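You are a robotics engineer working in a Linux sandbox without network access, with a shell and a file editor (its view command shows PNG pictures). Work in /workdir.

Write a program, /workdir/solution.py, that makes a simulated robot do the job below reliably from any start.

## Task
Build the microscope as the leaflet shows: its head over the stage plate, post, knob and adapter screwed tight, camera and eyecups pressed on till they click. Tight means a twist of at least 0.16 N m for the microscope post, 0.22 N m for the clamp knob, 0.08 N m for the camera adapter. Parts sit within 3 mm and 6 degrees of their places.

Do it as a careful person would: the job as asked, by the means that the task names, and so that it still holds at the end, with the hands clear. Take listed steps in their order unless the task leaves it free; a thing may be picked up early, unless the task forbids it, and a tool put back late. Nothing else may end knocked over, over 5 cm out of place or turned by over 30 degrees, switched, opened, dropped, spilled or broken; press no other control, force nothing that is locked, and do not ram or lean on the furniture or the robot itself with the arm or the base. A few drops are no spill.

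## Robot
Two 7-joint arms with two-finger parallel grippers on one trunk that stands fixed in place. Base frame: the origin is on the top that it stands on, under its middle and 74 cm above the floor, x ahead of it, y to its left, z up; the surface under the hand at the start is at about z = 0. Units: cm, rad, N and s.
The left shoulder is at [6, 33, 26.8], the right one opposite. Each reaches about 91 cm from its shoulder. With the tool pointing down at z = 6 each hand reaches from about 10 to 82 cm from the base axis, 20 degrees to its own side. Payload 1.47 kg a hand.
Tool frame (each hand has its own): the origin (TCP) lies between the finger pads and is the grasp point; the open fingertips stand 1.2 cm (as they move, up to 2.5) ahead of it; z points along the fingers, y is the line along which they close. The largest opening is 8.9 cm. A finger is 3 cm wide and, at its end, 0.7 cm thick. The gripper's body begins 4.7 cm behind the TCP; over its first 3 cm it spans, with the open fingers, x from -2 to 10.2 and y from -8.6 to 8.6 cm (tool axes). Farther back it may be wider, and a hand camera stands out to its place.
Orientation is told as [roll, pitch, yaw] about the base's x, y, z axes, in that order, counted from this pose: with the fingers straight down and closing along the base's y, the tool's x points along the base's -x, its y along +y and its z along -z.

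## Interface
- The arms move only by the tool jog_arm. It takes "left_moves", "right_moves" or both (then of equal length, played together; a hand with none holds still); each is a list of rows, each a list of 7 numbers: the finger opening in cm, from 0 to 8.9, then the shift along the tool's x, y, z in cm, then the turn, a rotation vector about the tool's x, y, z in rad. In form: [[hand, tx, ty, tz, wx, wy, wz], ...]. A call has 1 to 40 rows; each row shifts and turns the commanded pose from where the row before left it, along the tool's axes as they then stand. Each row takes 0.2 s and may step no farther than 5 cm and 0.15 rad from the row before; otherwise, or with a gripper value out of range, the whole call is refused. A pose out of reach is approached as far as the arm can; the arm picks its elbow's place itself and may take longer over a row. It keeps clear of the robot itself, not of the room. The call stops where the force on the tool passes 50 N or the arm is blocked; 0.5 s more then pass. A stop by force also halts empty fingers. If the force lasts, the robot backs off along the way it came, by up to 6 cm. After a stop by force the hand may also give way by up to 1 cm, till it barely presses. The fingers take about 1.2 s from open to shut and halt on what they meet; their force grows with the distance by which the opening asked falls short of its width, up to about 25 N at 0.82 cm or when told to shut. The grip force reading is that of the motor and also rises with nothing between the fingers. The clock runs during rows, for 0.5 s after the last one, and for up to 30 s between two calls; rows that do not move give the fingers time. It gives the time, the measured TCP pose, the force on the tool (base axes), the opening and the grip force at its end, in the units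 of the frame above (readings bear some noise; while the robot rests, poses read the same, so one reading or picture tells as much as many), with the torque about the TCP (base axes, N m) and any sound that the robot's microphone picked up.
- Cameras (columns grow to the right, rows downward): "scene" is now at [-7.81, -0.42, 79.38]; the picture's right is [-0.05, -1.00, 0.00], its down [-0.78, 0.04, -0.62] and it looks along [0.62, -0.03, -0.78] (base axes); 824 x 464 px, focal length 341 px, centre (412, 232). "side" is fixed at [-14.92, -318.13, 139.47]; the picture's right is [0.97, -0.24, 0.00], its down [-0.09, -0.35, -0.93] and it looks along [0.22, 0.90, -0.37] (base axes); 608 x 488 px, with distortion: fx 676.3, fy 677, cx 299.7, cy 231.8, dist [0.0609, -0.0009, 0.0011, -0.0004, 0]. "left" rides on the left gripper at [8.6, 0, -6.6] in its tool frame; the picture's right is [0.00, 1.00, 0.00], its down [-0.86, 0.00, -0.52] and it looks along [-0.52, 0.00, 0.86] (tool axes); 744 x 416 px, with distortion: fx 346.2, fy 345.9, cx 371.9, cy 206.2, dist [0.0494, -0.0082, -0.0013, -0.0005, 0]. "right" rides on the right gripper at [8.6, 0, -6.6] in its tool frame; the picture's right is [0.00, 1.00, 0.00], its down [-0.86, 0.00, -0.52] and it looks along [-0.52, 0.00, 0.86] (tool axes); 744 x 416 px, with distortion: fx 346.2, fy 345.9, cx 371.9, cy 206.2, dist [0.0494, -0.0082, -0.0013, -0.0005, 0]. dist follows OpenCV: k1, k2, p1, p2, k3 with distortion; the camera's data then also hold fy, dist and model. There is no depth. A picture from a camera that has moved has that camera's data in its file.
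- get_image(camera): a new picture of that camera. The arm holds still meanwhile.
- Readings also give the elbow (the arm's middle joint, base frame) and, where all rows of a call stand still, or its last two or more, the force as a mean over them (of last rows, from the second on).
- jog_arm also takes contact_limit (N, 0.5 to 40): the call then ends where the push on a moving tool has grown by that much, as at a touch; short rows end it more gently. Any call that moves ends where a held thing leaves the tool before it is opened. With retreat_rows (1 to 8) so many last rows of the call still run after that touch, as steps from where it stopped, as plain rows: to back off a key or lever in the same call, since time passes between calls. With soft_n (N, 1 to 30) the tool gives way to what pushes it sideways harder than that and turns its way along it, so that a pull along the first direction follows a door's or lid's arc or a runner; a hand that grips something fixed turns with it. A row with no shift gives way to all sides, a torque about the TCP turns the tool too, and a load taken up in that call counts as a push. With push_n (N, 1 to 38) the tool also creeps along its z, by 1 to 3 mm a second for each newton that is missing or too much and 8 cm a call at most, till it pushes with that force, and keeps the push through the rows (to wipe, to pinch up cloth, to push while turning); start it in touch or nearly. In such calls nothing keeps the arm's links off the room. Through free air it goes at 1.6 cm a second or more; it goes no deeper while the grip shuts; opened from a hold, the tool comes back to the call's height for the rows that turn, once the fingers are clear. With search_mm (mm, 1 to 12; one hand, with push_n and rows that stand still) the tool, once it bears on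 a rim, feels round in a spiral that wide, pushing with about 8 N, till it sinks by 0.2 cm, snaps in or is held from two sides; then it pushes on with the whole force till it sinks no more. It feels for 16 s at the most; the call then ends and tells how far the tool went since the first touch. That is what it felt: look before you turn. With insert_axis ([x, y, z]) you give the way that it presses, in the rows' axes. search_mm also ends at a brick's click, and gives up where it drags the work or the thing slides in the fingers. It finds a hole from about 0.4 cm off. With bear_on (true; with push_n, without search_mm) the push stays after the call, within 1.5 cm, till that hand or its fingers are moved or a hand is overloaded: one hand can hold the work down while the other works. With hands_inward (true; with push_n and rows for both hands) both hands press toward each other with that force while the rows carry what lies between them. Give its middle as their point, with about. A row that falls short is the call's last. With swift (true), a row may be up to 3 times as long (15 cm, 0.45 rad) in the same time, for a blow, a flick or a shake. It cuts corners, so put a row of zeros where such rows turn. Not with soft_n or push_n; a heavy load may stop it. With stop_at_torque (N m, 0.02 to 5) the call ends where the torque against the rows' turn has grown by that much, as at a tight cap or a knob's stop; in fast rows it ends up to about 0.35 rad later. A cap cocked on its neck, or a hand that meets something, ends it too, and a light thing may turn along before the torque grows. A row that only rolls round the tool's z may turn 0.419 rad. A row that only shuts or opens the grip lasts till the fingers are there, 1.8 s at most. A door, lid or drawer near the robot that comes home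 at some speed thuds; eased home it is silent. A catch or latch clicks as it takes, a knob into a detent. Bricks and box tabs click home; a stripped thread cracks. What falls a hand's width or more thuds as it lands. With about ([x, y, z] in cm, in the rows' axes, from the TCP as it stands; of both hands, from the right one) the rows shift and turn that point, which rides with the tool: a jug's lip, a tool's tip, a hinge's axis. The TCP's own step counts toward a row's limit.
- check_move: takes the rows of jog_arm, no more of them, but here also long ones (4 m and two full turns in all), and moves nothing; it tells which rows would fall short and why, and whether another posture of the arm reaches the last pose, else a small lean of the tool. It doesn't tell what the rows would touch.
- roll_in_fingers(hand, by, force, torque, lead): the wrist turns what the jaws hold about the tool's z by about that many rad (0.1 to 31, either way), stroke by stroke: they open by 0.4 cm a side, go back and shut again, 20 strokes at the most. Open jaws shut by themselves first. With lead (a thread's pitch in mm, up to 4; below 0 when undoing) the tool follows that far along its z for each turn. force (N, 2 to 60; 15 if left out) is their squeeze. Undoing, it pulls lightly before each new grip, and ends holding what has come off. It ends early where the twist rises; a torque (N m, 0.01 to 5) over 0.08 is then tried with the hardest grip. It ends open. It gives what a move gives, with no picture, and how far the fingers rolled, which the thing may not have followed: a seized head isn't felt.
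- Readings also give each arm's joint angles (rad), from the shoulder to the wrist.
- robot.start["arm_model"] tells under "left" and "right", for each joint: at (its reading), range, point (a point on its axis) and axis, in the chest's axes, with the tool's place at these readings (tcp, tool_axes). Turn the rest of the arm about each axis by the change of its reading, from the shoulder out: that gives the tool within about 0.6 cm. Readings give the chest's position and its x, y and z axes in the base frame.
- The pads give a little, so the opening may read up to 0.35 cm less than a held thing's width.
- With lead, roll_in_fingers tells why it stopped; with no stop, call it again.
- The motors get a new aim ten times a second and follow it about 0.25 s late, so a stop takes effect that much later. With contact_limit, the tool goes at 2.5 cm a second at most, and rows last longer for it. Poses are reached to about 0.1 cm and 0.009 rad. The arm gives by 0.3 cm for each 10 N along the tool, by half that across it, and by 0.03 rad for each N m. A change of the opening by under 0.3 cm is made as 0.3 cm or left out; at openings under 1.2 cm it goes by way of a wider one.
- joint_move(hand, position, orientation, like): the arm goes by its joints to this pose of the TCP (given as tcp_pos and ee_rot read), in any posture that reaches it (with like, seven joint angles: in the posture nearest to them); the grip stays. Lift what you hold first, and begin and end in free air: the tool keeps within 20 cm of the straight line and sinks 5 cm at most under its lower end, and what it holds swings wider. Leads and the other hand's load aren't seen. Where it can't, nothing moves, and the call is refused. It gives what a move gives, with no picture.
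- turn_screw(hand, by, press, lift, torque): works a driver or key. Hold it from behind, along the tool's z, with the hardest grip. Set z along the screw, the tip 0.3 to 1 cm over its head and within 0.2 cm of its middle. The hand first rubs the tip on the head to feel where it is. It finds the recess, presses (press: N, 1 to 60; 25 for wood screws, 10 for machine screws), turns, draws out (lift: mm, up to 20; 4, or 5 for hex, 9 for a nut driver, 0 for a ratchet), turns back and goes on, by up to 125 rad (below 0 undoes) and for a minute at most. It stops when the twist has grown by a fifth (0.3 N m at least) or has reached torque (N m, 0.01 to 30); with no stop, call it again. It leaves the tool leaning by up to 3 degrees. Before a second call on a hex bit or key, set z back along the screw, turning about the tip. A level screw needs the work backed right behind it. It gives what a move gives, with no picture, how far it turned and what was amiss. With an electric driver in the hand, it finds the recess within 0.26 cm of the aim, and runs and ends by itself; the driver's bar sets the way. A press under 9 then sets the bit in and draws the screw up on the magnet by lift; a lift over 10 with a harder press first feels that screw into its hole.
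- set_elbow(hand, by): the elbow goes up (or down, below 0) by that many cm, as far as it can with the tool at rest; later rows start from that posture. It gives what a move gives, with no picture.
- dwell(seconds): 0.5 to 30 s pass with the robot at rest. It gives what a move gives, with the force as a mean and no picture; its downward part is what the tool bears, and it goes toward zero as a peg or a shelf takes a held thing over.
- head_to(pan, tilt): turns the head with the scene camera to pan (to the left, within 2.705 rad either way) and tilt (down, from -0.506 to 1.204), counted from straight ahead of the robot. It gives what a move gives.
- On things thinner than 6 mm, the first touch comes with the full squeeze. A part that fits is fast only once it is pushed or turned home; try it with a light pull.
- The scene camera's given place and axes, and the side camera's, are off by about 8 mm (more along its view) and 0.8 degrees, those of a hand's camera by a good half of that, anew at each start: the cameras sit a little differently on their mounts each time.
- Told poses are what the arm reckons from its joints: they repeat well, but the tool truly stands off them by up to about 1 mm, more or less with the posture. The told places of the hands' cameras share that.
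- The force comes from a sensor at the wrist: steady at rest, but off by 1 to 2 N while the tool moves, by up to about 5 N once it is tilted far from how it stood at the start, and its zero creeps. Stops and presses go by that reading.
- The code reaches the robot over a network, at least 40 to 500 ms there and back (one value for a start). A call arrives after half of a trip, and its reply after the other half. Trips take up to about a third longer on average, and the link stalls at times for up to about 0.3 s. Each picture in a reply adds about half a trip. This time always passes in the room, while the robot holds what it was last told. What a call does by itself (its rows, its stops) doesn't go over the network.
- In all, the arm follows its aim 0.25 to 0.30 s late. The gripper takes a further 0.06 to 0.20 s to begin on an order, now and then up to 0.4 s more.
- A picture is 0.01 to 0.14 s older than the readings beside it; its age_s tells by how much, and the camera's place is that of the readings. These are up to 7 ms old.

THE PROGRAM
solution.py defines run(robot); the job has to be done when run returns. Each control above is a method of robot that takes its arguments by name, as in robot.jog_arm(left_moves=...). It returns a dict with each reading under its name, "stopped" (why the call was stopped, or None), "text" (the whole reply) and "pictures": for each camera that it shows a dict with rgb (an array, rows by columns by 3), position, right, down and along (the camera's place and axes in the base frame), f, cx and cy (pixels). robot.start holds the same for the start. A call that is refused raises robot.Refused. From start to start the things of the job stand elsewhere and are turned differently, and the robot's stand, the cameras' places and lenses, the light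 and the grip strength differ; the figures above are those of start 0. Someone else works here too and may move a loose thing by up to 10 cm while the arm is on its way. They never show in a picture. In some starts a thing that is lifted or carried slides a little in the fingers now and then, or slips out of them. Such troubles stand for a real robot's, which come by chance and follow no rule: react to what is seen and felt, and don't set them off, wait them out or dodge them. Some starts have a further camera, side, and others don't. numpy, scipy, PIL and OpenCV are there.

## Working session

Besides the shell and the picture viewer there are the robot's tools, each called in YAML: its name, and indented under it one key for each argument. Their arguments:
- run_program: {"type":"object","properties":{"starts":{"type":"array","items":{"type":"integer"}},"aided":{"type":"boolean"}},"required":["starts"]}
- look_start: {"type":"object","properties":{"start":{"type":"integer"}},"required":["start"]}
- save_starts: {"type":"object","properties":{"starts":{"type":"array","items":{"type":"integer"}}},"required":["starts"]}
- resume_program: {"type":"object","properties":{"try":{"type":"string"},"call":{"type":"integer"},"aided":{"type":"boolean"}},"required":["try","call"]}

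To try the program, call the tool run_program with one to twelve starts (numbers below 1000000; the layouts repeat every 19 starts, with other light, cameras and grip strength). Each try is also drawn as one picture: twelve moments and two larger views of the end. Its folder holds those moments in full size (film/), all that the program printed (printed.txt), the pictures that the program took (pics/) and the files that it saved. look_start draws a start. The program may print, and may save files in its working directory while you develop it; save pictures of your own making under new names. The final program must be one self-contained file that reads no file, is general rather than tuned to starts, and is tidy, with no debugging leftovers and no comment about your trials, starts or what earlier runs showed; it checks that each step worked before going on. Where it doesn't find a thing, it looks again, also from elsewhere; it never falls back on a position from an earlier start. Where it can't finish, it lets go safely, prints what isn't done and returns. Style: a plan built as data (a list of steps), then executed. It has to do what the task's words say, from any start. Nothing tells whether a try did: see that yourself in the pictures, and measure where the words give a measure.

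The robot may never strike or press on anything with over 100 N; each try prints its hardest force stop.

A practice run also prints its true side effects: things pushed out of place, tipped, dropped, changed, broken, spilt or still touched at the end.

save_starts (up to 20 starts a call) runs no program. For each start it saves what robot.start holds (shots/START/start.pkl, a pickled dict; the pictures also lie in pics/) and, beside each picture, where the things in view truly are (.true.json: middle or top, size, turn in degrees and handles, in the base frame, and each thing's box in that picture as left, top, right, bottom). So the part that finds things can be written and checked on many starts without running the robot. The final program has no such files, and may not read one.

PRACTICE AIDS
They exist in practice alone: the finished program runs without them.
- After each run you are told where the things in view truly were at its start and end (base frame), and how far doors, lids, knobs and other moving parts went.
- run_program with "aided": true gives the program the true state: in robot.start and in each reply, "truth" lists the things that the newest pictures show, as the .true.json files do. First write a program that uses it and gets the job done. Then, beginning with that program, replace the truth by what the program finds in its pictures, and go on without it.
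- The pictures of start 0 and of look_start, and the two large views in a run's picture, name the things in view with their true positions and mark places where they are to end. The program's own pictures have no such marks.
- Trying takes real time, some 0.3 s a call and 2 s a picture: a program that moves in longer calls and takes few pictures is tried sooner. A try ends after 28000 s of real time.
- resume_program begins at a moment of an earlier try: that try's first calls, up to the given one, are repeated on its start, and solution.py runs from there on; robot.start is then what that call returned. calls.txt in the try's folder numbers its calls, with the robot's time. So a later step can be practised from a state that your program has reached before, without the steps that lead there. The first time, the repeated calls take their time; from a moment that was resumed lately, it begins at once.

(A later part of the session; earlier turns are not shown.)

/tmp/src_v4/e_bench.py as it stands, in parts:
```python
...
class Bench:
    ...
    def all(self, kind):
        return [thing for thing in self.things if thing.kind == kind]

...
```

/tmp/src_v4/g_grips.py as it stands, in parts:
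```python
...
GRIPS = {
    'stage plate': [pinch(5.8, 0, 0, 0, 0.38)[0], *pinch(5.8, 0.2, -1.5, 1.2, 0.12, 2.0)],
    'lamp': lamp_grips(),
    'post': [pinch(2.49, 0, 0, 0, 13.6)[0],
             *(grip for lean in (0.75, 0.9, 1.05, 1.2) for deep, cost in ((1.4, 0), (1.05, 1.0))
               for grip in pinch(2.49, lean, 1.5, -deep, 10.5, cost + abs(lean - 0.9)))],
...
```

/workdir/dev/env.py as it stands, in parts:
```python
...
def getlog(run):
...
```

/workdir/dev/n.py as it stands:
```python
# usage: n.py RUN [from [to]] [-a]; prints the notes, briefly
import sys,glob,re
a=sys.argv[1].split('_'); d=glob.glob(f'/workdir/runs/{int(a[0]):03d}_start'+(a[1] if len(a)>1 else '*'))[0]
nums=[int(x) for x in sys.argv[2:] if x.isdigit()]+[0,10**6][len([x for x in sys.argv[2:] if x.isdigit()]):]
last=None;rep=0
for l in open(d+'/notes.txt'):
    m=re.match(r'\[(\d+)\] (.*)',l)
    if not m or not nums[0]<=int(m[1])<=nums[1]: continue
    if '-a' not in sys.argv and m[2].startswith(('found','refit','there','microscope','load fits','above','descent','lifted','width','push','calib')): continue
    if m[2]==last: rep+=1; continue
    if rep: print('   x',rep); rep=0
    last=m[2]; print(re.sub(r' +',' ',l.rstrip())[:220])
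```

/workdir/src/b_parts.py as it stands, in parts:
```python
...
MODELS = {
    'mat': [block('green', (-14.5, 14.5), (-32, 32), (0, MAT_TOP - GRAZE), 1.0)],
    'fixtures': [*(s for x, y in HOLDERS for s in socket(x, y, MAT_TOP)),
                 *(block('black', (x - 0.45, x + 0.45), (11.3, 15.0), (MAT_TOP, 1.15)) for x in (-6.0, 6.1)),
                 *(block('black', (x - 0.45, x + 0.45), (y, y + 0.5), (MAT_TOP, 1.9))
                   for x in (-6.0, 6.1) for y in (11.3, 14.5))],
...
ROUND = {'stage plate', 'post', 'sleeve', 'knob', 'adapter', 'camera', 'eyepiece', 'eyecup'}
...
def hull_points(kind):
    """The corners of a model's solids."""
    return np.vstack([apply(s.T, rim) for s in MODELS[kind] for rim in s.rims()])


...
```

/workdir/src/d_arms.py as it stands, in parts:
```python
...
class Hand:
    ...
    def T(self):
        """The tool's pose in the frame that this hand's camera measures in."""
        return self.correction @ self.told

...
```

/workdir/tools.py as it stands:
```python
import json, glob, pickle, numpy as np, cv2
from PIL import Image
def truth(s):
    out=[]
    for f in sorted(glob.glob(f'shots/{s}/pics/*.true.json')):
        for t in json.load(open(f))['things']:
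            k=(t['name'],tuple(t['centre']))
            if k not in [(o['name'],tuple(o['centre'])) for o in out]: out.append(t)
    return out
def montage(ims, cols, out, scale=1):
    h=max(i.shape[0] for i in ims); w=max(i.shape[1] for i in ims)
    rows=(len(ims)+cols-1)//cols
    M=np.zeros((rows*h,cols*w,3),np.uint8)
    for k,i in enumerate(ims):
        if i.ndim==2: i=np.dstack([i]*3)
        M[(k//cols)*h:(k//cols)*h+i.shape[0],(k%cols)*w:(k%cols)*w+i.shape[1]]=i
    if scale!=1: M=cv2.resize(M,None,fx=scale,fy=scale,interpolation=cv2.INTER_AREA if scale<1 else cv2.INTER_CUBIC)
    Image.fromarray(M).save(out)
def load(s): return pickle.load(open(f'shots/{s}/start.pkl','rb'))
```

```bash
cd /workdir && cat src/j_job.py; cat dev/rec.py build.py
```

```text
# ---------------------------------------------------------------- doing the job

EXTRA_TORQUE = 0.1
OFF_LINE = 0.14
TIGHT = 'rose to the torque asked for'


class Job:
    """Carries the parts and joins them."""

    def __init__(self, robot):
        readings = dict(robot.start)
        self.hands = [Hand(robot, side, readings) for side in ('left', 'right')]
        self.bench = Bench(self.hands)
        self.lookout = Lookout(self.bench)

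    # ---- carrying

    def come_near(self, hand, thing, T, grip, width, lead):
        """Takes a hand to where its straight way to a part's pose T begins; returns the variant of T that it chose."""
        poses = alike(thing.kind, T)
        [result] = access(self.bench, [hand], poses @ grip, width, lead, [thing])
        joints = result.shut_joints if hand.load else result.open_joints
        cost = result.cost + 0.1 * np.abs(joints - hand.joints).sum(1)
        for index in np.argsort(cost)[:4]:
            if np.isfinite(cost[index]):
                hand.loose_opening = result.opening[index]
                if not hand.load:
                    hand.set_opening(hand.loose_opening)
                if self.bench.travel(hand, joints[index]):
                    return poses[index]
        raise NoWay(f'the {hand.side} hand finds no way with the {thing.kind}')

    def grasp(self, hand, thing, grip, views):
        """Grips a part that the views show, unless it has been moved meanwhile."""
        thing.T = self.come_near(hand, thing, thing.T, grip.T, grip.width, way_out(thing))
        view = hand.look()
        if thing.doubted and self.lookout.is_gone(thing, view):
            raise Trouble(f'the {thing.kind} is not where it was')
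        self.lookout.refit(thing, [view, view, *views[-1:]])
        tool = thing.T @ grip.T
        if not hand.move(backed(tool, 3.5), stride=1.0, contact_limit=6):
            hand.move(tool, stride=0.5, contact_limit=6)
        miss = (inverse(tool) @ hand.T)[:3, 3]
        note('descent', (hand.readings['stopped'] or '')[:20], miss, hand.reading('wrist_force'))
        if np.linalg.norm(miss) < 0.5 and not (thing.doubted and self.lookout.is_gone(thing, hand.look())):
            hand.set_opening(0)
            note('width', hand.width, grip.width, hand.reading('wrist_force'), hand.reading('gripper_force'))
            if -0.6 - GIVE.get(thing.kind, 0) < hand.width - grip.width < 0.6:
                hand.load, hand.grip = thing, grip.held @ pose(miss * (1, 0, 1))
                hand.load_width, hand.least_width = grip.width, hand.width - 0.6 - GIVE.get(thing.kind, 0) * bool(thing.sunk)
                return
        self.back_off(hand)
        raise Trouble(f'the fingers missed the {thing.kind}')

    def lift(self, hand):
        """Lifts the gripped part clear; tells whether it came."""
        stopped = hand.move(shifted(hand.T, way_out(hand.load)), stride=0.8, contact_limit=12)
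        note('lifted', stopped, hand.width, hand.reading('wrist_force'))
        if not stopped:
            hand.load.sunk = hand.load.rolled = 0.0
        return not stopped

    def check_hold(self, hand):
        """Looks at how the part sits between the fingers; returns the view."""
        view = hand.look()
        if not self.lookout.refit_load(hand, view) and hand.load.doubted:
            raise Trouble(f'the {hand.load.kind} is not seen between the fingers')
        return view

    def back_off(self, hand):
        hand.set_opening(hand.loose_opening)
        hand.move(backed(hand.T, APPROACH), stride=1.2)

    def release(self, hand, sunk=0.0):
        thing, hand.load = hand.load, None
        thing.T, thing.sunk = hand.T @ inverse(hand.grip), sunk
        self.back_off(hand)

    def put_down(self, hand, T):
        thing = hand.load
        T = self.come_near(hand, thing, T, hand.grip, hand.load_width, LIFT * Z)
        self.lookout.refit_load(hand, hand.look())
        if not hand.move(shifted(T, 0.6 * Z) @ hand.grip, stride=1.0, contact_limit=4):
            hand.move(shifted(T, -0.3 * Z) @ hand.grip, stride=0.1, contact_limit=2.5)
        hand.press(-Z, 1.5)
        note('put down', (hand.T @ inverse(hand.grip) - T)[:3, 3], hand.reading('wrist_force'))
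        self.release(hand)
        thing.T = T

    def set_aside(self, hand):
        """Puts the held part down at the handiest free place."""
        bench, thing = self.bench, hand.load
        poses, cramped = free_poses(bench, thing, 30)
        costs = grip_costs(bench, thing.kind, poses, LIFT * Z, [Grip(hand.grip, hand.load_width, 0)], [thing])
        for T in poses[np.argsort(costs[0, self.hands.index(hand)] + cramped)[:8]]:
            with suppress(NoWay):
                return self.put_down(hand, T)
        raise NoWay(f'there is no place for the {thing.kind}')

    # ---- joining

    def lower(self, hand, step, goal):
        """Lets the held part down along the axis of its seat until it bears; tells whether it has gone in."""
        axis = goal[:3, 2]

        def height():
            return (inverse(goal) @ hand.T @ inverse(hand.grip))[2, 3] - step.catch

        near = np.clip((step.depth - step.catch) / 2, 0.25, 0.45)
        hand.move(shifted(goal, axis * (step.depth + 0.4)) @ hand.grip, stride=0.5, contact_limit=4)
        rep('above', hand, goal)
        for _ in range(2):
            deep = shifted(hand.T, -axis * (height() + step.catch))
            hand.move(deep, stride=0.2 if step.depth < 5 else 0.5, contact_limit=4, soft_n=1.5)
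            hand.press(-axis, 3)
            rep('press', hand, goal)
            if height() < near:
                return height() > -1.0
            before = height()
            sank = 'sank' in (hand.press(-axis, 8, search_mm=4) or '') or height() < before - 0.5
            rep('search', hand, goal)
            if 'snap' in hand.sounds or height() < near + 0.4 * sank:
                return True
            if not sank:
                break
        return False

    def roll(self, hand, step, thing, by):
        """Turns a part on its thread; tells whether it has come tight."""
        torque = (step.torque + EXTRA_TORQUE) * (1 if by > 0 else 2)
        reply = hand.call('roll_in_fingers', hand=hand.side, by=by, force=25, torque=torque,
                          lead=math.copysign(10 * step.pitch, by))
        thing.rolled += reply.get('fingers rolled', 0)
        note('roll', by, thing.rolled, reply['stopped'], hand.sounds)
        return TIGHT in (reply['stopped'] or '')

    def screw(self, hand, step, thing):
        """Turns a part until it is tight, and tells whether it is; one that binds too early is undone again."""
        due = 2 * PI * step.catch / step.pitch
        tight = any(self.roll(hand, step, thing, 31) for _ in range(3 + int(due / 15)))
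        if tight and thing.rolled < 0.75 * due:
            self.roll(hand, step, thing, -min(31, abs(thing.rolled) + 2))
            return False
        return tight

    def click(self, hand, axis):
        """Presses the part harder and harder until it is heard to click; tells whether it did."""
        for force in (10, 14, 17, 20, 24, 30):
            if 'snap' in hand.sounds or 'click' in hand.sounds:
                break
            hand.press(-axis, force, 5)
            note('push', force, hand.reading('wrist_force'), hand.sounds)
        return 'snap' in hand.sounds or 'click' in hand.sounds

    def fasten(self, hand, step):
        """Makes the part in the seat fast as the step asks, and lets go of it."""
        fast = (self.screw(hand, step, hand.load) if step.join == 'screw' else
                self.click(hand, self.bench.seat_of(step)[:3, 2]) if step.join == 'click' else True)
        self.release(hand, step.depth)
        if not fast:
            raise Trouble(f'the {step.name} has not come fast')

    def insert(self, hand, step, T):
        """Brings the held part over the pose T in its seat and lets it down into it."""
        bench, thing, lead = self.bench, hand.load, T[:3, 2] * (step.depth + 1.5)
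        T = self.come_near(hand, thing, T, hand.grip, hand.load_width, T[:3, 2] * step.lead)
        variant = inverse(bench.seat_of(step)) @ T
        self.check_hold(hand)
        hand.move(shifted(T, lead) @ hand.grip, stride=0.8, contact_limit=4)
        checkpoint(self, step.name + ' hover')
        for _ in range(2):
            view = self.check_hold(hand)
            if step.join == 'screw' and (angle_between(hand.grip[:3, 2], -Z) > 0.08 or np.linalg.norm(hand.grip[:2, 3]) > 0.22):
                raise Trouble(f'the {step.name} is held askew')
            goal = self.lookout.sight_seat(step, view, Thing(thing.kind, view.tool @ inverse(hand.grip))) @ variant
            hand.sounds = ''
            if self.lower(hand, step, goal):
                return
            rise = (shifted(goal, lead) @ hand.grip - hand.T)[:3, 3] @ goal[:3, 2]
            if hand.move(shifted(hand.T, rise * goal[:3, 2]), stride=0.5, contact_limit=12):
                return
        raise Trouble(f'the {step.name} does not go in')

    # ---- a whole step

    def recover(self, hand):
        """Frees a hand after a trouble: it sets its part aside, or looks for it if it has lost it."""
        thing = hand.load
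        if thing is None:
            return
        hand.load = None
        hand.jog(hand.still(6))
        if hand.width > 0.3:
            hand.load, hand.least_width = thing, 0.3
            self.set_aside(hand)
        else:
            thing.T = hand.T @ inverse(hand.grip)
            hand.move(shifted(hand.T, 4 * Z), stride=1.0, contact_limit=8)
            hand.set_opening(WIDE_OPEN)
            self.lookout.find_again(thing, hand)

    def carry(self, step, leg, views):
        """Takes a part along one leg of its way."""
        hand, thing = leg.hand, leg.thing
        self.bench.give_way_to(hand)
        self.grasp(hand, thing, leg.grip, views)
        hand.sounds = ''
        if not self.lift(hand):
            if not (leg.in_seat and thing.sunk):
                self.release(hand, thing.sunk)
                raise Trouble(f'the {thing.kind} does not come free')
        else:
            self.check_hold(hand)
            if not leg.in_seat:
                return self.put_down(hand, leg.T)
            self.insert(hand, step, leg.T)
        self.fasten(hand, step)

    def bring(self, step):
        """Brings a part into its seat, leg by leg, and makes it fast there; returns the last leg."""
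        bench, examined, reason = self.bench, {}, 'it needs too many new grips'
        things = bench.loose(step.kind)
        for _ in range(30):
            try:
                for hand in self.hands:
                    self.recover(hand)
                things = [thing for thing in things if thing.sunk] or things
                goal = bench.seat_of(step)
                leg = next_leg(bench, things, goal, goal[:3, 2] * step.lead, step.join == 'screw')
                note('leg', leg.thing.kind, leg.cost, *((leg.hand.side, GRIPS[leg.thing.kind].index(leg.grip), leg.T[:3, 3], leg.in_seat) if leg.hand else ()))
                if leg.cost == np.inf:
                    unsure = [thing for thing in things if all(thing is not seen for _, seen in examined)]
                    if not unsure:
                        reason = 'the fingers find no way to it'
                        break
                    leg = Leg(np.inf, unsure[0], min(self.hands, key=lambda h: -h.outward * unsure[0].T[1, 3]))
                if (leg.hand, leg.thing) not in examined:
                    examined[leg.hand, leg.thing] = self.lookout.examine(leg.hand, leg.thing)
                    continue
                views, examined = examined[leg.hand, leg.thing], {}
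                leg.thing.failed.append((leg.hand, leg.grip))
                self.carry(step, leg, views)
                leg.thing.failed.pop()
                if leg.T is goal:
                    return leg
                things = [leg.thing] if leg.thing in things and leg.cost > 0 else things
            except Trouble as trouble:
                note('TROUBLE', trouble, self.hands[0].readings['stopped'], [hand.sounds for hand in self.hands])
                examined, reason = {}, str(trouble)
        raise Trouble(reason)

    def confirm(self, step, hand, thing):
        """Looks at a part that has been let go in its seat; if it sits right, it joins the microscope."""
        bench = self.bench
        strength, shift, turn = self.lookout.seat_error(step, thing, self.lookout.review(hand, thing))
        if strength < SEEN:
            return False
        thing.T = bench.seat_of(step)
        if step.join == 'set':
            thing.T = thing.T @ pose(shift, spin(turn))
            if np.linalg.norm(shift) > 0.28 or abs(turn[2]) > 0.07 or np.linalg.norm(turn) > 0.09:
                return False
        thing.built, bench.built[step.name] = True, thing
        return True

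    def install(self, step):
        for _ in range(4):
            leg = self.bring(step)
            if self.confirm(step, leg.hand, leg.thing):
                return
            note('TROUBLE not seated')
        raise Trouble('it does not sit right')

    # ---- setting built parts straight

    @contextmanager
    def holding(self, things, axial=False):
        """Has the handiest hand hold one of some built parts, and let go of it afterwards."""
        for attempts_left in reversed(range(5)):
            leg = leg_to_hold(self.bench, things, axial)
            if leg.cost == np.inf:
                raise NoWay(f'the fingers find no way to the {leg.thing.kind}')
            hand, thing, place = leg.hand, leg.thing, leg.thing.T
            note('hold', thing.kind, leg.cost, hand.side, GRIPS[thing.kind].index(leg.grip))
            try:
                self.bench.give_way_to(hand)
                self.grasp(hand, thing, leg.grip, [])
                break
            except Trouble as trouble:
                note('TROUBLE', trouble)
                thing.failed.append((hand, leg.grip))
                if not attempts_left:
                    raise
            finally:
                thing.T, hand.load = place, None
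        try:
            yield hand
        finally:
            self.back_off(hand)

    @contextmanager
    def slackened(self, step):
        """Undoes the screw of a step a little, if there is one, and tightens it again afterwards."""
        screws = [self.bench.built[step.name]] if step else []
        for thing in screws:
            with self.holding(screws, axial=True) as hand:
                self.roll(hand, step, thing, -1.0)
        try:
            yield
        finally:
            for thing in screws:
                with self.holding(screws, axial=True) as hand:
                    if not self.screw(hand, step, thing):
                        raise Trouble(f'the {step.name} has not come fast again')

    def straighten(self, step):
        bench, part = self.bench, self.bench.built[step.part]
        for attempts_left in reversed(range(4)):
            offset = apply(inverse(bench.built['base'].T) @ part.T, step.mark)[1]
            note('offset', step.name, offset)
            if abs(offset) < OFF_LINE * (1 if attempts_left else 2):
                return
            if attempts_left:
                swing_by = part.T @ turned(-Z * offset / step.mark[0]) @ inverse(part.T)
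                with self.slackened(step.clamp), self.holding([bench.built[name] for name in step.handles]) as hand:
                    hand.move(swing_by @ hand.T, stride=0.1, contact_limit=8)
                    note('swung', hand.readings['stopped'], hand.reading('wrist_force'))
                    for thing in bench.riders(step.part):
                        thing.T = swing_by @ thing.T
                bench.give_way_to(hand)
                self.lookout.review(hand, part)
        raise Trouble(f'the {step.part} does not come straight')

    def finish(self):
        """Lets go of what is still held, and takes both hands clear."""
        for hand in self.hands:
            try:
                if hand.load:
                    self.set_aside(hand)
            except Trouble:
                if hand.load:
                    hand.load = None
                    hand.move(shifted(hand.T, -hand.T[2, 3] * Z), stride=0.5, contact_limit=3)
                    self.back_off(hand)
        for hand in self.hands:
            self.bench.park(hand)


def run(robot):
    job, undone = Job(robot), list(PLAN)
    try:
        job.lookout.survey(robot.start['pictures']['scene'])
        for step in PLAN:
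            checkpoint(job, step.name)
            try:
                job.install(step) if isinstance(step, Step) else job.straighten(step)
                undone.remove(step)
            except Trouble as trouble:
                print(f'{step.name}: {trouble}.')
                if isinstance(step, Step):
                    break
    except Trouble as trouble:
        print(f'Stopped: {trouble}.')
    try:
        job.finish()
    except Trouble as trouble:
        print(f'The hands are not clear: {trouble}.')
    print(f'Not done: {", ".join(step.name for step in undone)}.' if undone else 'The microscope is built.')
import pickle as _pickle, time as _time, traceback as _tb
_REC=[None]; _CHECK={}; _NOTES=[]
np.set_printoptions(precision=2,suppress=True,linewidth=200)
def _fmt(a):
    if isinstance(a,(float,np.floating)): return '%.2f'%a
    return str(a).replace('\n',' / ')
def note(*a):
    _NOTES.append('[%d] '%(len(_REC[0].log)-1)+' '.join(_fmt(x) for x in a))
def rep(tag,hand,goal):
    note(tag,(hand.readings['stopped'] or '')[30:130],(inverse(goal)@hand.T@inverse(hand.grip))[:3,3],hand.reading('wrist_force'),hand.width,hand.sounds)
def checkpoint(job,name):
    ix={id(t):i for i,t in enumerate(job.bench.things)}
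    _CHECK[name]=dict(call=len(_REC[0].log)-1,things=[(t.kind,t.T.copy(),t.built,t.sunk,t.rolled) for t in job.bench.things],built={k:ix[id(t)] for k,t in job.bench.built.items()},
        hands=[dict(bias=h.bias,mount=h.mount,white=h.white,correction=h.correction,opening=h.opening,loose_opening=h.loose_opening,least_width=h.least_width,load_width=h.load_width,grip=h.grip,load=ix.get(id(h.load))) for h in job.hands],readings={k:v for k,v in job.hands[0].readings.items() if k!='pictures'})
    note('==',name,'t',job.hands[0].readings['t'])
def restore(robot,state,start):
    class R:
        def __getattr__(s,n): return getattr(robot,n)
    r=R(); r.start=start; job=Job(r); job.hands[0].readings.update(state['readings']); b=job.bench
    b.things=[Thing(*t) for t in state['things']]; b.built={k:b.things[i] for k,i in state['built'].items()}; b.set_room(pose(b.one('mat').T[:3,3]))
    for h,d in zip(job.hands,state['hands']):
        h.__dict__.update(d); h.load=None if d['load'] is None else b.things[d['load']]
    return job
class Recorder:
    """dev only: logs every call for offline replay"""
    def __init__(s, robot):
        s._r=robot; s.start=robot.start; s.Refused=robot.Refused; s.log=[('start',{},s._strip(robot.start))]
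    def _strip(s,rep):
        rep=dict(rep)
        if rep.get('pictures'): rep['pictures']={c:{k:v for k,v in p.items() if k!='rgb'} for c,p in rep['pictures'].items()}
        return rep
    def __getattr__(s,name):
        f=getattr(s._r,name)
        def call(**k):
            try: rep=f(**k)
            except s._r.Refused as e:
                s.log.append((name,k,str(e))); raise
            s.log.append((name,k,s._strip(rep)))
            if rep.get('heard'): note('HEARD',rep['heard'])
            if rep.get('stopped') and not any(w in rep['stopped'] for w in ('as was asked','torque asked','it sank')): note('STOP',name,rep['stopped'][:200])
            return rep
        return call
_run=run
def run(robot):
    r=_REC[0]=Recorder(robot)
    try: _run(r)
    except Exception: note(_tb.format_exc()[-500:]); print(_tb.format_exc()[-100:])
    finally:
        _pickle.dump(r.log,open('log.pkl','wb')); _pickle.dump(_CHECK,open('check.pkl','wb')); open('notes.txt','w').write('\n'.join(_NOTES)+'\n'); print('cpu %.0f'%_time.process_time())
import sys,glob
s=''.join(open(f).read()+('\n' if i else '') for i,f in enumerate([]))
parts=[open(f).read().strip('\n') for f in sorted(glob.glob('/workdir/src/*.py'))]
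for a in sys.argv[1:]: parts.append(open('/workdir/dev/'+a+'.py').read().strip('\n'))
open('/workdir/solution.py','w').write('\n\n\n'.join(parts)+'\n')
compile(open('/workdir/solution.py').read(),'solution.py','exec')
```

```bash
cd /workdir && cp -r src /tmp/src_v5 && cat dev/env.py dev/t25.py dev/ed.py dev/resume.py dev/tr.py; ls dev; ls runs | tail -20; du -sh runs; df -h . | tail -1
```

```text
import sys,glob,os; os.chdir('/workdir'); sys.path.insert(0,'/workdir'); sys.path.insert(0,'/workdir/dev')
from tools import *
for _f in sorted(glob.glob('src/*.py')): exec(compile(open(_f).read(),_f,'exec'))
np.set_printoptions(precision=2,suppress=True,linewidth=200)
def overlay(v,items,size=400,pad=14,centre=None):
    O=[(Outline(v,S,T),T) for S,T in items]; pts=[o.locate(T)[0] for o,T in O if len(o.points)]
    if not pts: return np.zeros((size,size,3),np.uint8)
    at=np.vstack(pts)
    lo=np.maximum(at.min(0)-pad,0).astype(int); hi=np.minimum(at.max(0)+pad,v.size).astype(int); k=size/max(hi-lo)
    im=cv2.resize((255*(v.raw[lo[1]:hi[1],lo[0]:hi[0]]/255.)**0.6).astype(np.uint8),None,fx=k,fy=k,interpolation=cv2.INTER_CUBIC)
    for p in at: cv2.circle(im,tuple((((p-lo)*k-0.5)*16).astype(int)),12,(255,40,0),-1,cv2.LINE_AA,4)
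    return im
def rundir(run):
    a=str(run).split('_'); return glob.glob(f'/workdir/runs/{int(a[0]):03d}_start'+(a[1] if len(a)>1 else '*'))[0]
def getlog(run):
    d=rundir(run); log=pickle.load(open(d+'/log.pkl','rb'))
    files=sorted(f for f in glob.glob(d+'/pics/*.png') if not os.path.basename(f).startswith('000_')); files.sort(key=lambda f:int(os.path.basename(f).split('_')[0])); k=0
    k=len(files)-sum(len(r['pictures']) for n,a,r in log[1:] if isinstance(r,dict) and r.get('pictures'))
    class Lazy(dict):
        def __missing__(s,key):
            if key=='rgb': return np.array(Image.open(s['file']).convert('RGB'))
            raise KeyError(key)
    for c,p in list((log[0][2].get('pictures') or {}).items()): log[0][2]['pictures'][c]=Lazy(p,file=f'{d}/pics/000_{c}.png')
    for name,a,rep in log[1:]:
        if isinstance(rep,dict) and rep.get('pictures'):
            for c,p in list(rep['pictures'].items()):
                rep['pictures'][c]=Lazy(p,file=files[k]); assert files[k].endswith(c+'.png'),(files[k],c); k+=1
    return log
def start_of(run): return int(rundir(run).split('start')[-1])
class Replay:
    class Refused(Exception): pass
    class End(BaseException): pass
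    def __init__(s,run,upto=None): s.log=getlog(run); s.start=s.log[0][2]; s.n=0; s.upto=upto or len(s.log)-1
    def __getattr__(s,name):
        def call(**k):
            s.n+=1
            if s.n>s.upto: raise s.End('end')
            nm,a,rep=s.log[s.n]
            if nm!=name: raise s.End(f'diverged at {s.n}: {name} vs {nm}')
            if isinstance(rep,str): raise s.Refused(rep)
            return rep
        return call
def pics_of(log): return [(i,a['camera'],rep['pictures'][a['camera']],rep) for i,(n,a,rep) in enumerate(log) if n=='get_image']

SURVEYS=['6_0']+[f'7_{s}' for s in range(20,31)]+[f'8_{s}' for s in range(32,38)]
NAMES={'stage plate':'stage plate','spot lamp':'lamp','spacer sleeve':'sleeve','focus arm':'focus arm','microscope head':'head','eyepiece':'eyepiece','microscope post':'post','clamp knob':'knob','eyecup':'eyecup','camera adapter':'adapter','microscope camera':'camera','microscope leaflet':'leaflet','microscope base':'base'}
def survey_data(run):
    log=getlog(run); r=Replay(run); readings=dict(r.start); hands={s:Hand(r,s,readings) for s in('left','right')}; views={'left':[],'right':[]}
    tr=truth(start_of(run)%19); b=[t for t in tr if 'base' in t['name']][0]['centre']
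    for i,c,p,rep in pics_of(log)[:14]:
        v=View(p); v.tool=v.told@inverse(CAMERA_MOUNT); v.screens=[s.moved(v.tool) for s in finger_solids(8.9)]; views[c].append(v)
    for c,h in hands.items():
        base,st=calibrate(h,views[c][:3],pose((b[0]+1,b[1]-1,0.7)))
        for v in views[c][3:]: v.set_mount(h.mount); v.set_white(h.white)
    return list(hands.values()),views,base,tr

exec(open('dev/rec.py').read().split('class Recorder')[0])
def note(*a): print(*[_fmt(x) for x in a])
def checkpoint(job,name): pass
def job_at(run,name):
    log=getlog(run); st=pickle.load(open(rundir(run)+'/check.pkl','rb'))[name]
    start=log[0][2] if not os.path.exists(rundir(run)+'/origin.pkl') else pickle.load(open(rundir(run)+'/origin.pkl','rb'))[0]
    r=Replay(run); r.n=st['call']; return restore(r,st,start)
from env import *
job=job_at('27_49','right lamp'); b=job.bench; th=b.loose('lamp')[0]; print(th.T)
for k in range(2):
    tc=taking_costs(b,th); print('taking',np.sort(tc.min(1))[:6],np.argsort(tc.min(1))[:6])
    step=PLAN[2]; goal=b.seat_of(step); lv=grip_costs(b,'lamp',[goal],goal[:3,2]*step.lead,GRIPS['lamp'],[th])[...,0]; print('leaving',np.sort(lv.min(1))[:6])
    tools=np.array([th.T@g.T for g in GRIPS['lamp']]); 
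    room=np.array([b.gripper_room(t[None],g.width,[th])[0] for t,g in zip(tools,GRIPS['lamp'])]); ro=np.array([b.gripper_room(t[None],g.width+.8,[th])[0] for t,g in zip(tools,GRIPS['lamp'])])
    for i in np.argsort(-ro)[:10]: print(i,GRIPS['lamp'][i].width,GRIPS['lamp'][i].roll,'%.2f %.2f'%(room[i],ro[i]),tools[i][:3,2],tools[i][:3,3],[b.postures(h,tools[i][None])[1] for h in b.hands])
    if k==0:
        h=b.hands[0]; log=getlog('27_49'); views=[]
        for n in (130,133):
            r=Replay('27_49'); r.n=n-1; h=b.hands[log[n][1]['camera']=='right']; h.robot=r; h.readings.update(log[n-1][2]); views.append(h.look())
        job.lookout.refit(th,views); print(th.T)
def sub(f,a,b):
    f='/workdir/src/'+f if not f.startswith(('/','dev')) else f
    s=open(f).read(); assert s.count(a)==1,(f,s.count(a),a); open(f,'w').write(s.replace(a,b))
def between_(f,a,b,new):
    f='/workdir/src/'+f; s=open(f).read(); i=s.index(a); j=s.index(b,i) if b else len(s); open(f,'w').write(s[:i]+new+s[j:])
# usage: python3 dev/resume.py RUN CHECKPOINT [main file]; builds a solution.py that goes on from that checkpoint
from env import *
import base64,subprocess,zlib
run,name=sys.argv[1:3]; d=rundir(run)
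state=pickle.load(open(d+'/check.pkl','rb'))[name]
start=pickle.load(open(d+'/log.pkl','rb'))[0][2]
if os.path.exists(d+'/origin.pkl'): start,offset=pickle.load(open(d+'/origin.pkl','rb'))
else: offset=0
log=pickle.load(open(d+'/log.pkl','rb'))
refused=sum(isinstance(r,str) for n,a,r in log[:state['call']+1])
call=state['call']+offset
blob=base64.b64encode(zlib.compress(pickle.dumps((state,{k:v for k,v in start.items() if k!='pictures'},call)))).decode()
body=open('dev/'+sys.argv[3]+'.py').read() if len(sys.argv)>3 else '''def go(job,name):
    for step in PLAN:
        if PLAN.index(step)>=[s.name for s in PLAN].index(name.replace(' hover','')):
            checkpoint(job,step.name); (job.install if isinstance(step,Step) else job.straighten)(step)
    job.finish()
'''
open('dev/main_resume.py','w').write(f'''import base64,zlib,pickle
{body}
def run(robot):
    state,start,call=pickle.loads(zlib.decompress(base64.b64decode({blob!r})))
    pickle.dump((start,call),open('origin.pkl','wb'))
    go(restore(robot,state,start),{name!r})
''')
subprocess.run(['python3','build.py','main_resume','rec'])
print(os.path.basename(d),'call',call,'refused before',refused,'t',state['readings']['t'])
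import pickle,sys,glob
a=sys.argv[1].split('_'); d=glob.glob(f'/workdir/runs/{int(a[0]):03d}_start'+(a[1] if len(a)>1 else '*'))[0]
log=pickle.load(open(d+'/log.pkl','rb')); names=sys.argv[2].split(','); lo=int(sys.argv[3]) if len(sys.argv)>3 else 0
last={}
for i,(n,a,r) in enumerate(log):
    if isinstance(r,dict) and r.get('truth') and i>=lo:
        for nm in names:
            cur=sorted((tuple(t['centre']),t['yaw'],t.get('tilt')) for t in r['truth'] if nm in t['name'])
            if cur and cur!=last.get(nm): print(i,n,nm,*cur); last[nm]=cur
armfit.py
ba.py
cam0.py
crops.py
ed.py
env.py
geo.py
geo1.py
geo2.py
geo3.py
geo4.py
geo5.py
geo6.py
kin0.py
lampworld0.pkl
lampworld11.pkl
lampworld17.pkl
lib0.py
main_arm.py
main_resume.py
main_survey.py
mock.py
mounts0.pkl
n.py
pics.py
rec.py
resume.py
show.py
t1.py
t10.py
t11.py
t12.py
t13.py
t14.py
t15.py
t16.py
t17.py
t18.py
t19.py
t2.py
t20.py
t21.py
t22.py
t23.py
t24.py
t25.py
t3.py
t4.py
t5.py
t6.py
t7.py
t8.py
t9.py
tr.py
v1.py
v10.py
v11.py
v12.py
v2.py
v3.py
v4.py
v5.py
v6.py
v7.py
v8.py
v9.py
world0.pkl
world1.pkl
world10.pkl
world11.pkl
world13.pkl
world14.pkl
world15.pkl
world16.pkl
world17.pkl
world18.pkl
world2.pkl
world3.pkl
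world4.pkl
world5.pkl
world6.pkl
world7.pkl
world8.pkl
world9.pkl
x1.py
x2.py
x3.py
x4.py
021_start39
021_start40
021_start41
022_start41
023_start41
024_start40
025_start38
025_start39
026_start42
026_start43
026_start44
026_start45
026_start46
026_start47
027_start47
027_start48
027_start49
027_start50
027_start51
027_start52
1.6G	runs
/dev/vda        252G  3.1G   79G   4% /
```

```bash
cd /workdir && python3 dev/n.py 27_52 | cut -c1-200 | tail -60
```

```text
[35] == stage plate t 85.70
[35] leg stage plate 2.92 left 0 [52.08 2.02 2.3 ] True
[40] leg stage plate 2.62 left 0 [52.08 2.02 2.3 ] True
[49] load stage plate [ 0. -0.02 0. ] [ 0. -0.01 0. ] sight 0.09 0.66
[53] load stage plate [0. 0. 0.01] [-0. -0. 0.] sight 0.11 0.64
[54] == stage plate hover t 131.30
[55] load stage plate [-0. -0.01 -0. ] [0. 0. 0.] sight 0.09 0.54
[55] sight [-0.02 0.03 0.03] 0.61
   x 1
[58] press [-0.05 0. 0.02] [-1.5 1. 4.2] 5.76
[64] seated stage plate [ 0.01 -0.02 -0.06] [ 0.31 -0.32 -0. ] 0.66
[64] == left lamp t 144.50
[64] leg lamp 8.98 left 17 [56.72 29.74 1.35] False
[68] leg lamp 9.99 left 43 [56.72 29.74 1.35] False
[73] leg lamp 10.40 left 43 [56.72 29.74 1.35] False
[81] STOP jog_arm stopped in row 5 (left hand): the held thing left the tool; the commanded pose is now the measured one
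[81] TROUBLE the lamp has slipped stopped in row 5 (left hand): the held thing left the tool; the commanded pose is now the measured one ['', '']
[91] seek lamp [[ 0.77 0.63 0.03] / [68.08 4.58 0.69]] 0.69
[91] leg lamp 9.95 left 23 [56.72 29.74 1.35] False
   x 1
[105] load lamp [-0.06 -0.02 -0.07] [0. 0. 0.] sight -0.14 0.54
[107] load lamp [-0. -0.01 -0.01] [0. 0.01 0. ] sight -0.15 0.56
[110] put down [ 0.03 -0.02 0.05] [0.1 0.5 2.7]
[112] leg lamp 4.44 left 3 [52.07 8.43 2.32] True
[116] leg lamp 4.39 left 3 [52.07 8.43 2.32] True
[125] load lamp [-0.03 0. -0.03] [ 0.01 -0. -0. ] sight -0.03 0.57
[128] load lamp [0.01 0. 0.01] [ 0. -0. -0.] sight -0.07 0.58
[129] == left lamp hover t 306.40
[130] load lamp [ 0. -0. 0.01] [ 0. -0. -0.] sight -0.05 0.64
[130] sight [-0.07 0.02 -0.04] 0.68
[130] sight [-0.09 0.03 -0.05] 0.70
[133] press [-0.03 0.12 0.12] [-0.4 0.9 4.3] 1.20
[139] seated left lamp [-0.05 0.01 0.04] [-0.09 3.25 -0.61] 0.60
[139] == right lamp t 321.70
[139] leg lamp 9.24 left 14 [41.6 29.23 1.35] False
[143] leg lamp 8.61 left 14 [41.6 29.23 1.35] False
[149] TROUBLE the fingers missed the lamp None ['', '']
[149] leg lamp 8.92 left 16 [50.24 27.56 1.35] False
[154] leg lamp 9.47 left 178 [50.24 27.56 1.35] False
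[164] load lamp [-0.01 -0.05 -0.01] [-0. 0.01 0.01] sight 0.02 0.53
[165] HEARD thud
[165] STOP joint_move stopped (left hand): the held thing left the tool; the commanded pose is now the measured one
[165] TROUBLE the lamp has slipped stopped (left hand): the held thing left the tool; the commanded pose is now the measured one ['thud', '']
[175] seek lamp [[ 1. 0. -0.03] / [43.88 -6.52 1.88]] 0.25
[193] seek lamp [[ 0.99 -0.06 0.14] / [44.11 -6.15 0.94]] 0.31
[193] leg lamp inf left 0 [52.12 -4.37 2.31] True
[199] seek lamp [[ 0.99 -0.03 0.1 ] / [43.88 -6.16 0.97]] 0.17
[206] seek lamp [[ 1. -0.03 0.02] / [43.96 -6.22 1.35]] 0.26
[226] seek lamp [[ 0.98 -0.07 0.2 ] / [44.1 -6.09 0.61]] 0.30
[233] seek lamp [[ 1. -0.01 0.07] / [43.83 -6.33 1.25]] 0.18
[240] seek lamp [[ -0.87 0.49 0.05] / [ 54.86 -13.45 1.37]] 0.24
[260] seek lamp [[ 0.98 -0.07 0.2 ] / [44.1 -6.11 0.67]] 0.31
[260] TROUBLE the lamp is not seen clearly None ['thud', '']
[260] leg lamp inf left 0 [52.12 -4.37 2.31] True
[267] seek lamp [[-0.73 0.67 0.15] / [47.05 -7.89 2.83]] 0.18
[267] leg lamp inf left 0 [52.12 -4.37 2.31] True
```

```bash
cd /workdir && for d in runs/02[5-7]_start*; do echo "$d: $(grep -h 'has slipped\|not seen between\|not where it was\|missed' $d/notes.txt | cut -c1-50 | tr '\n' ';')"; done; cat dev/t10.py; cat dev/mock.py | head -60
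```

```text
runs/025_start38: 
runs/025_start39: [78] TROUBLE the fingers missed the lamp None ['',;
runs/026_start42: [279] TROUBLE the fingers missed the knob None ['';
runs/026_start43: 
runs/026_start44: [512] TROUBLE the fingers missed the eyecup;[522] TROUBLE the fingers missed the eyecup;
runs/026_start45: [514] TROUBLE the fingers missed the eyecup;
runs/026_start46: [588] TROUBLE the eyecup is not where it was;[595] TROUBLE the fingers missed the eyecup;
runs/026_start47: 
runs/027_start47: [121] TROUBLE the lamp has slipped stopped (left h;[342] TROUBLE the focus arm has slipped stopped in;[552] TROUBLE the eyepiece is not where it was Non;
runs/027_start48: 
runs/027_start49: 
runs/027_start50: [84] TROUBLE the lamp has slipped stopped in row 7;
runs/027_start51: [75] TROUBLE the fingers missed the lamp None ['',;[140] TROUBLE the lamp has slipped stopped in row ;
runs/027_start52: [81] TROUBLE the lamp has slipped stopped in row 5;[149] TROUBLE the fingers missed the lamp None ['';[165] TROUBLE the lamp has slipped stopped (left h;
from env import *
from t8 import world
import time
for s in map(int,sys.argv[1:]) if sys.argv[1:] else range(19):
    bench=world(s)
    if not bench: continue
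    t0=time.time(); done={'base':bench.one('base')}; line=''
    for step in [s for s in PLAN if isinstance(s,Step)][:int(os.environ.get('N',14))]:
        goal=done[step.host].T@step.seat; lead=goal[:3,2]*(step.depth+1.5); line+=f' {step.kind[:4]}:'
        for k in range(5):
            things=[t for t in bench.all(step.kind) if not t.built]
            w=next_leg(bench,things,goal,lead,step.join=='screw')
            if w.cost<0: line+=f'[{w.thing.kind}]'
            if not np.isfinite(w.cost): line+='FAIL'; break
            line+=f"{w.hand.side[0].upper()}{np.degrees(np.arccos(-w.grip.T[2,2])):.0f}/{w.cost:.0f}"
            if w.T is goal: break
            w.thing.T=w.T; line+='^' if w.in_seat else '>'
        th=w.thing if w.thing.kind==step.kind else things[0]
        th.T=goal; th.built=True; done[step.name]=th
    print(s,line,'%.0fs'%(time.time()-t0),flush=True)
# kinematic stand-in for the robot (no physics); pictures are blank
class Mock:
    class Refused(Exception): pass
    def __init__(s,start):
        s.start=start; s.st={k:v for k,v in start.items() if k not in('pictures',)}; s.arms={h:Arm(start,h) for h in('left','right')}; s.n=0; s.trace=[]
    def _set(s,h,q):
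        T=s.arms[h].tools(q)[0]; s.st[h+'_joint angles']=list(q); s.st[h+'_tcp_pos']=list(T[:3,3]); s.st[h+'_ee_rot']=list(Rotation.from_matrix(T[:3,:3]@TOOL_DOWN).as_euler('xyz'))
    def _rep(s,dt=1,stopped=None): s.n+=1; s.st['t']+=dt; return dict(s.st,stopped=stopped,text='')
    def joint_move(s,hand,position,orientation,like): s._set(hand,np.array(like)); return s._rep(2)
    def jog_arm(s,left_moves=None,right_moves=None,**k):
        for h,rows in(('left',left_moves),('right',right_moves)):
            if not rows: continue
            q=np.array(s.st[h+'_joint angles']); T=s.arms[h].tools(q)[0]
            for r in rows:
                T=T@pose(r[1:4],spin(r[4:])); qq,ok=s.arms[h].solve(T[None],q); q=qq[0]
                if not ok[0]: print('   MOCK: out of reach',h,T[:3,3],q)
            s._set(h,q); s.st[h+'_grip_width']=rows[-1][0]
        return s._rep(0.5+0.2*len(left_moves or right_moves))
    def get_image(s,camera):
        p=dict(s.start['pictures'][camera]); T=s.arms[camera].tools(np.array(s.st[camera+'_joint angles']))[0]@CAMERA_MOUNT
        p.update(position=T[:3,3],right=T[:3,0],down=T[:3,1],along=T[:3,2]); return dict(s._rep(0.1),pictures={camera:p})
```

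```bash
cd /workdir
cat > dev/t26.py <<'E'
from env import *
from scipy.spatial import ConvexHull
def centre_of(kind):
    volumes = [np.prod(s.half) - np.prod(s.half - (s.wall, s.wall, 0)) * bool(s.wall) for s in MODELS[kind]]
    return np.average([s.T[:3, 3] for s in MODELS[kind]], 0, volumes)
for kind in GRIPS:
    c=centre_of(kind); hull=ConvexHull(hull_points(kind)-c); n,h=hull.equations[:,:3],-hull.equations[:,3]
    st=((n*h[:,None])@n.T<=h+1e-4).all(1); ups=[]
    for i in np.flatnonzero(st)[np.argsort(h[st])]:
        up=-n[i]
        if kind in ROUND: up=np.array([-np.hypot(*up[:2]),0,up[2]])
        if all(up@u<0.95 for u,_ in ups): ups.append((up,h[i]))
    print(kind,c,len(n)); [print('   ',u,'%.2f'%hh) for u,hh in ups]
log=getlog('27_52'); print([t for t in log[199][2]['truth'] if 'lamp' in t['name']])
E
python3 dev/t26.py; cat dev/t8.py | head -30
```

```text
stage plate [0.  0.  0.4] 140
    [-0.  0.  1.] 0.40
    [-0.  0. -1.] 0.40
    [-1.  0.  0.] 2.90
lamp [0.89 0.   4.44] 264
    [ 0.04 -1.    0.03] 0.78
    [0.04 1.   0.03] 0.78
    [ 0.99 -0.   -0.11] 1.35
    [-0.93  0.    0.37] 1.38
    [-0.86 -0.38  0.33] 1.44
    [-0.86  0.38  0.33] 1.44
    [-0.77  0.   -0.63] 2.85
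    [ 0.06 -0.   -1.  ] 3.03
post [0.   0.   8.38] 212
    [-1.  0.  0.] 1.24
    [-0.  0.  1.] 8.38
    [-0.  0. -1.] 9.67
sleeve [0.  0.  5.5] 140
    [-1.  0. -0.] 1.67
    [-0.  0.  1.] 5.50
    [-0.  0. -1.] 5.50
focus arm [3.23 0.   2.7 ] 296
    [-0. -0.  1.] 2.70
    [ 0.  0. -1.] 3.30
    [ 0.14 -0.83  0.54] 3.58
    [0.14 0.83 0.54] 3.58
    [-0.  1. -0.] 3.63
    [-0. -1. -0.] 3.63
    [-0.52 -0.   -0.86] 3.68
    [-0.01  0.54 -0.84] 3.82
    [-0.01 -0.54 -0.84] 3.82
    [ 0.59 -0.81 -0.  ] 3.87
    [0.59 0.81 0.  ] 3.87
    [-0.38 -0.67 -0.64] 4.01
    [-0.38  0.67 -0.64] 4.01
    [1. 0. 0.] 5.20
knob [0.   0.   0.91] 140
    [-0.  0.  1.] 0.91
    [-0.  0. -1.] 0.91
    [-1.  0. -0.] 1.78
head [1.16 0.   5.8 ] 284
    [-0.88  0.    0.48] 3.99
    [ 0.23 -0.94  0.24] 4.13
    [0.23 0.94 0.24] 4.13
    [ 0.32 -0.   -0.95] 4.31
    [ 1. -0.  0.] 4.56
    [-0.3  -0.82  0.5 ] 4.71
    [-0.3   0.82  0.5 ] 4.71
    [ 0.31 -0.61 -0.73] 5.25
    [ 0.31  0.61 -0.73] 5.25
    [ 0.8  -0.46  0.39] 5.50
    [0.8  0.46 0.39] 5.50
    [ 0. -0.  1.] 5.80
    [-0.71  0.   -0.71] 7.54
adapter [0.   0.   1.61] 284
    [-0.  0.  1.] 1.61
    [-1.  0. -0.] 1.70
    [-0.75  0.   -0.66] 2.13
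    [-0.  0. -1.] 2.18
camera [0.   0.   1.87] 212
    [-0.  0.  1.] 1.87
    [-0.  0. -1.] 1.93
    [-1.  0.  0.] 1.97
eyepiece [0.   0.   2.74] 356
    [-1.  0. -0.] 1.54
    [-0.  0. -1.] 2.26
    [-0.  0.  1.] 2.74
eyecup [0.   0.   0.74] 140
    [-0.  0. -1.] 0.74
    [-0.  0.  1.] 0.74
    [-1.  0. -0.] 1.72
[{'name': 'spot lamp', 'centre': [48.2, -7.2, 2.4], 'size': [3.8, 1.8, 7.6], 'yaw': 48.0, 'tilt': 105, 'foot_top_z': [0.4, 4.4]}, {'name': 'spot lamp', 'centre': [52.1, 6.9, 6.1], 'size': [3.8, 1.8, 7.6], 'yaw': -90.0, 'tilt': 3, 'foot_top_z': [2.2, 10.0]}, {'name': 'clamp knob', 'centre': [68.3, 20.3, 1.0], 'size': [3.6, 3.6, 1.9], 'yaw': 106.0, 'tilt': 0, 'foot_top_z': [0.0, 1.9]}]
from env import *
import time
exec(open('dev/mock.py').read())
def world(s):
    r=Mock(load(s)); readings=dict(r.start); hands=[Hand(r,h,readings) for h in('left','right')]; bench=Bench(hands)
    run=[x for x in SURVEYS if start_of(x)%19==s]
    f=f'dev/world{s}.pkl'
    if not os.path.exists(f):
        if not run: return None
        hs,views,base,tr=survey_data(run[0]); V=views['left']+views['right']
        mat=shifted(pose(base[:3,3],spin(Z*yaw_of(base))),-Z*MAT_TOP); bench.things=[Thing('mat',mat)]
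        ch=Chart(V,mat[:2,3]+(-30,-42),mat[:2,3]+(25,50),0.25,bench.ground)
        known=[Thing('base',base,True),Thing('leaflet',find_leaflet(V,mat)),Thing('fixtures',mat)]
        for kind in ['head','focus arm','sleeve','post','camera','knob','stage plate','eyepiece','eyepiece','adapter','lamp','lamp','eyecup','eyecup']:
            known.append(candidates(bench,ch,kind,usual_rests(kind),known)[0][1])
        pickle.dump([(t.kind,t.T) for t in bench.things+known],open(f,'wb'))
    bench.things=[Thing(k,T,k=='base') for k,T in pickle.load(open(f,'rb'))]; bench.set_room(bench.one('mat').T)
    return bench
if __name__=='__main__':
  for s in map(int,sys.argv[1:]) if sys.argv[1:] else range(19):
    bench=world(s)
    if not bench: continue
    t0=time.time(); done={'base':bench.one('base')}; line=''
    for step in PLAN:
        goal=done[step.host].T@step.seat; lead=goal[:3,2]*(step.depth+1.5); grips=GRIPS[step.kind]; best=None
        for th in bench.all(step.kind):
            if th.built: continue
            A=grip_costs(bench,th,[th.T],Z*LIFT,grips)[...,0]; C=grip_costs(bench,th,[goal],lead,grips)[...,0]
            if step.join=='screw' and step.kind!='post': C[[not g.axial for g in grips]]=np.inf
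            c=A+C; g,h=np.unravel_index(c.argmin(),c.shape)
```

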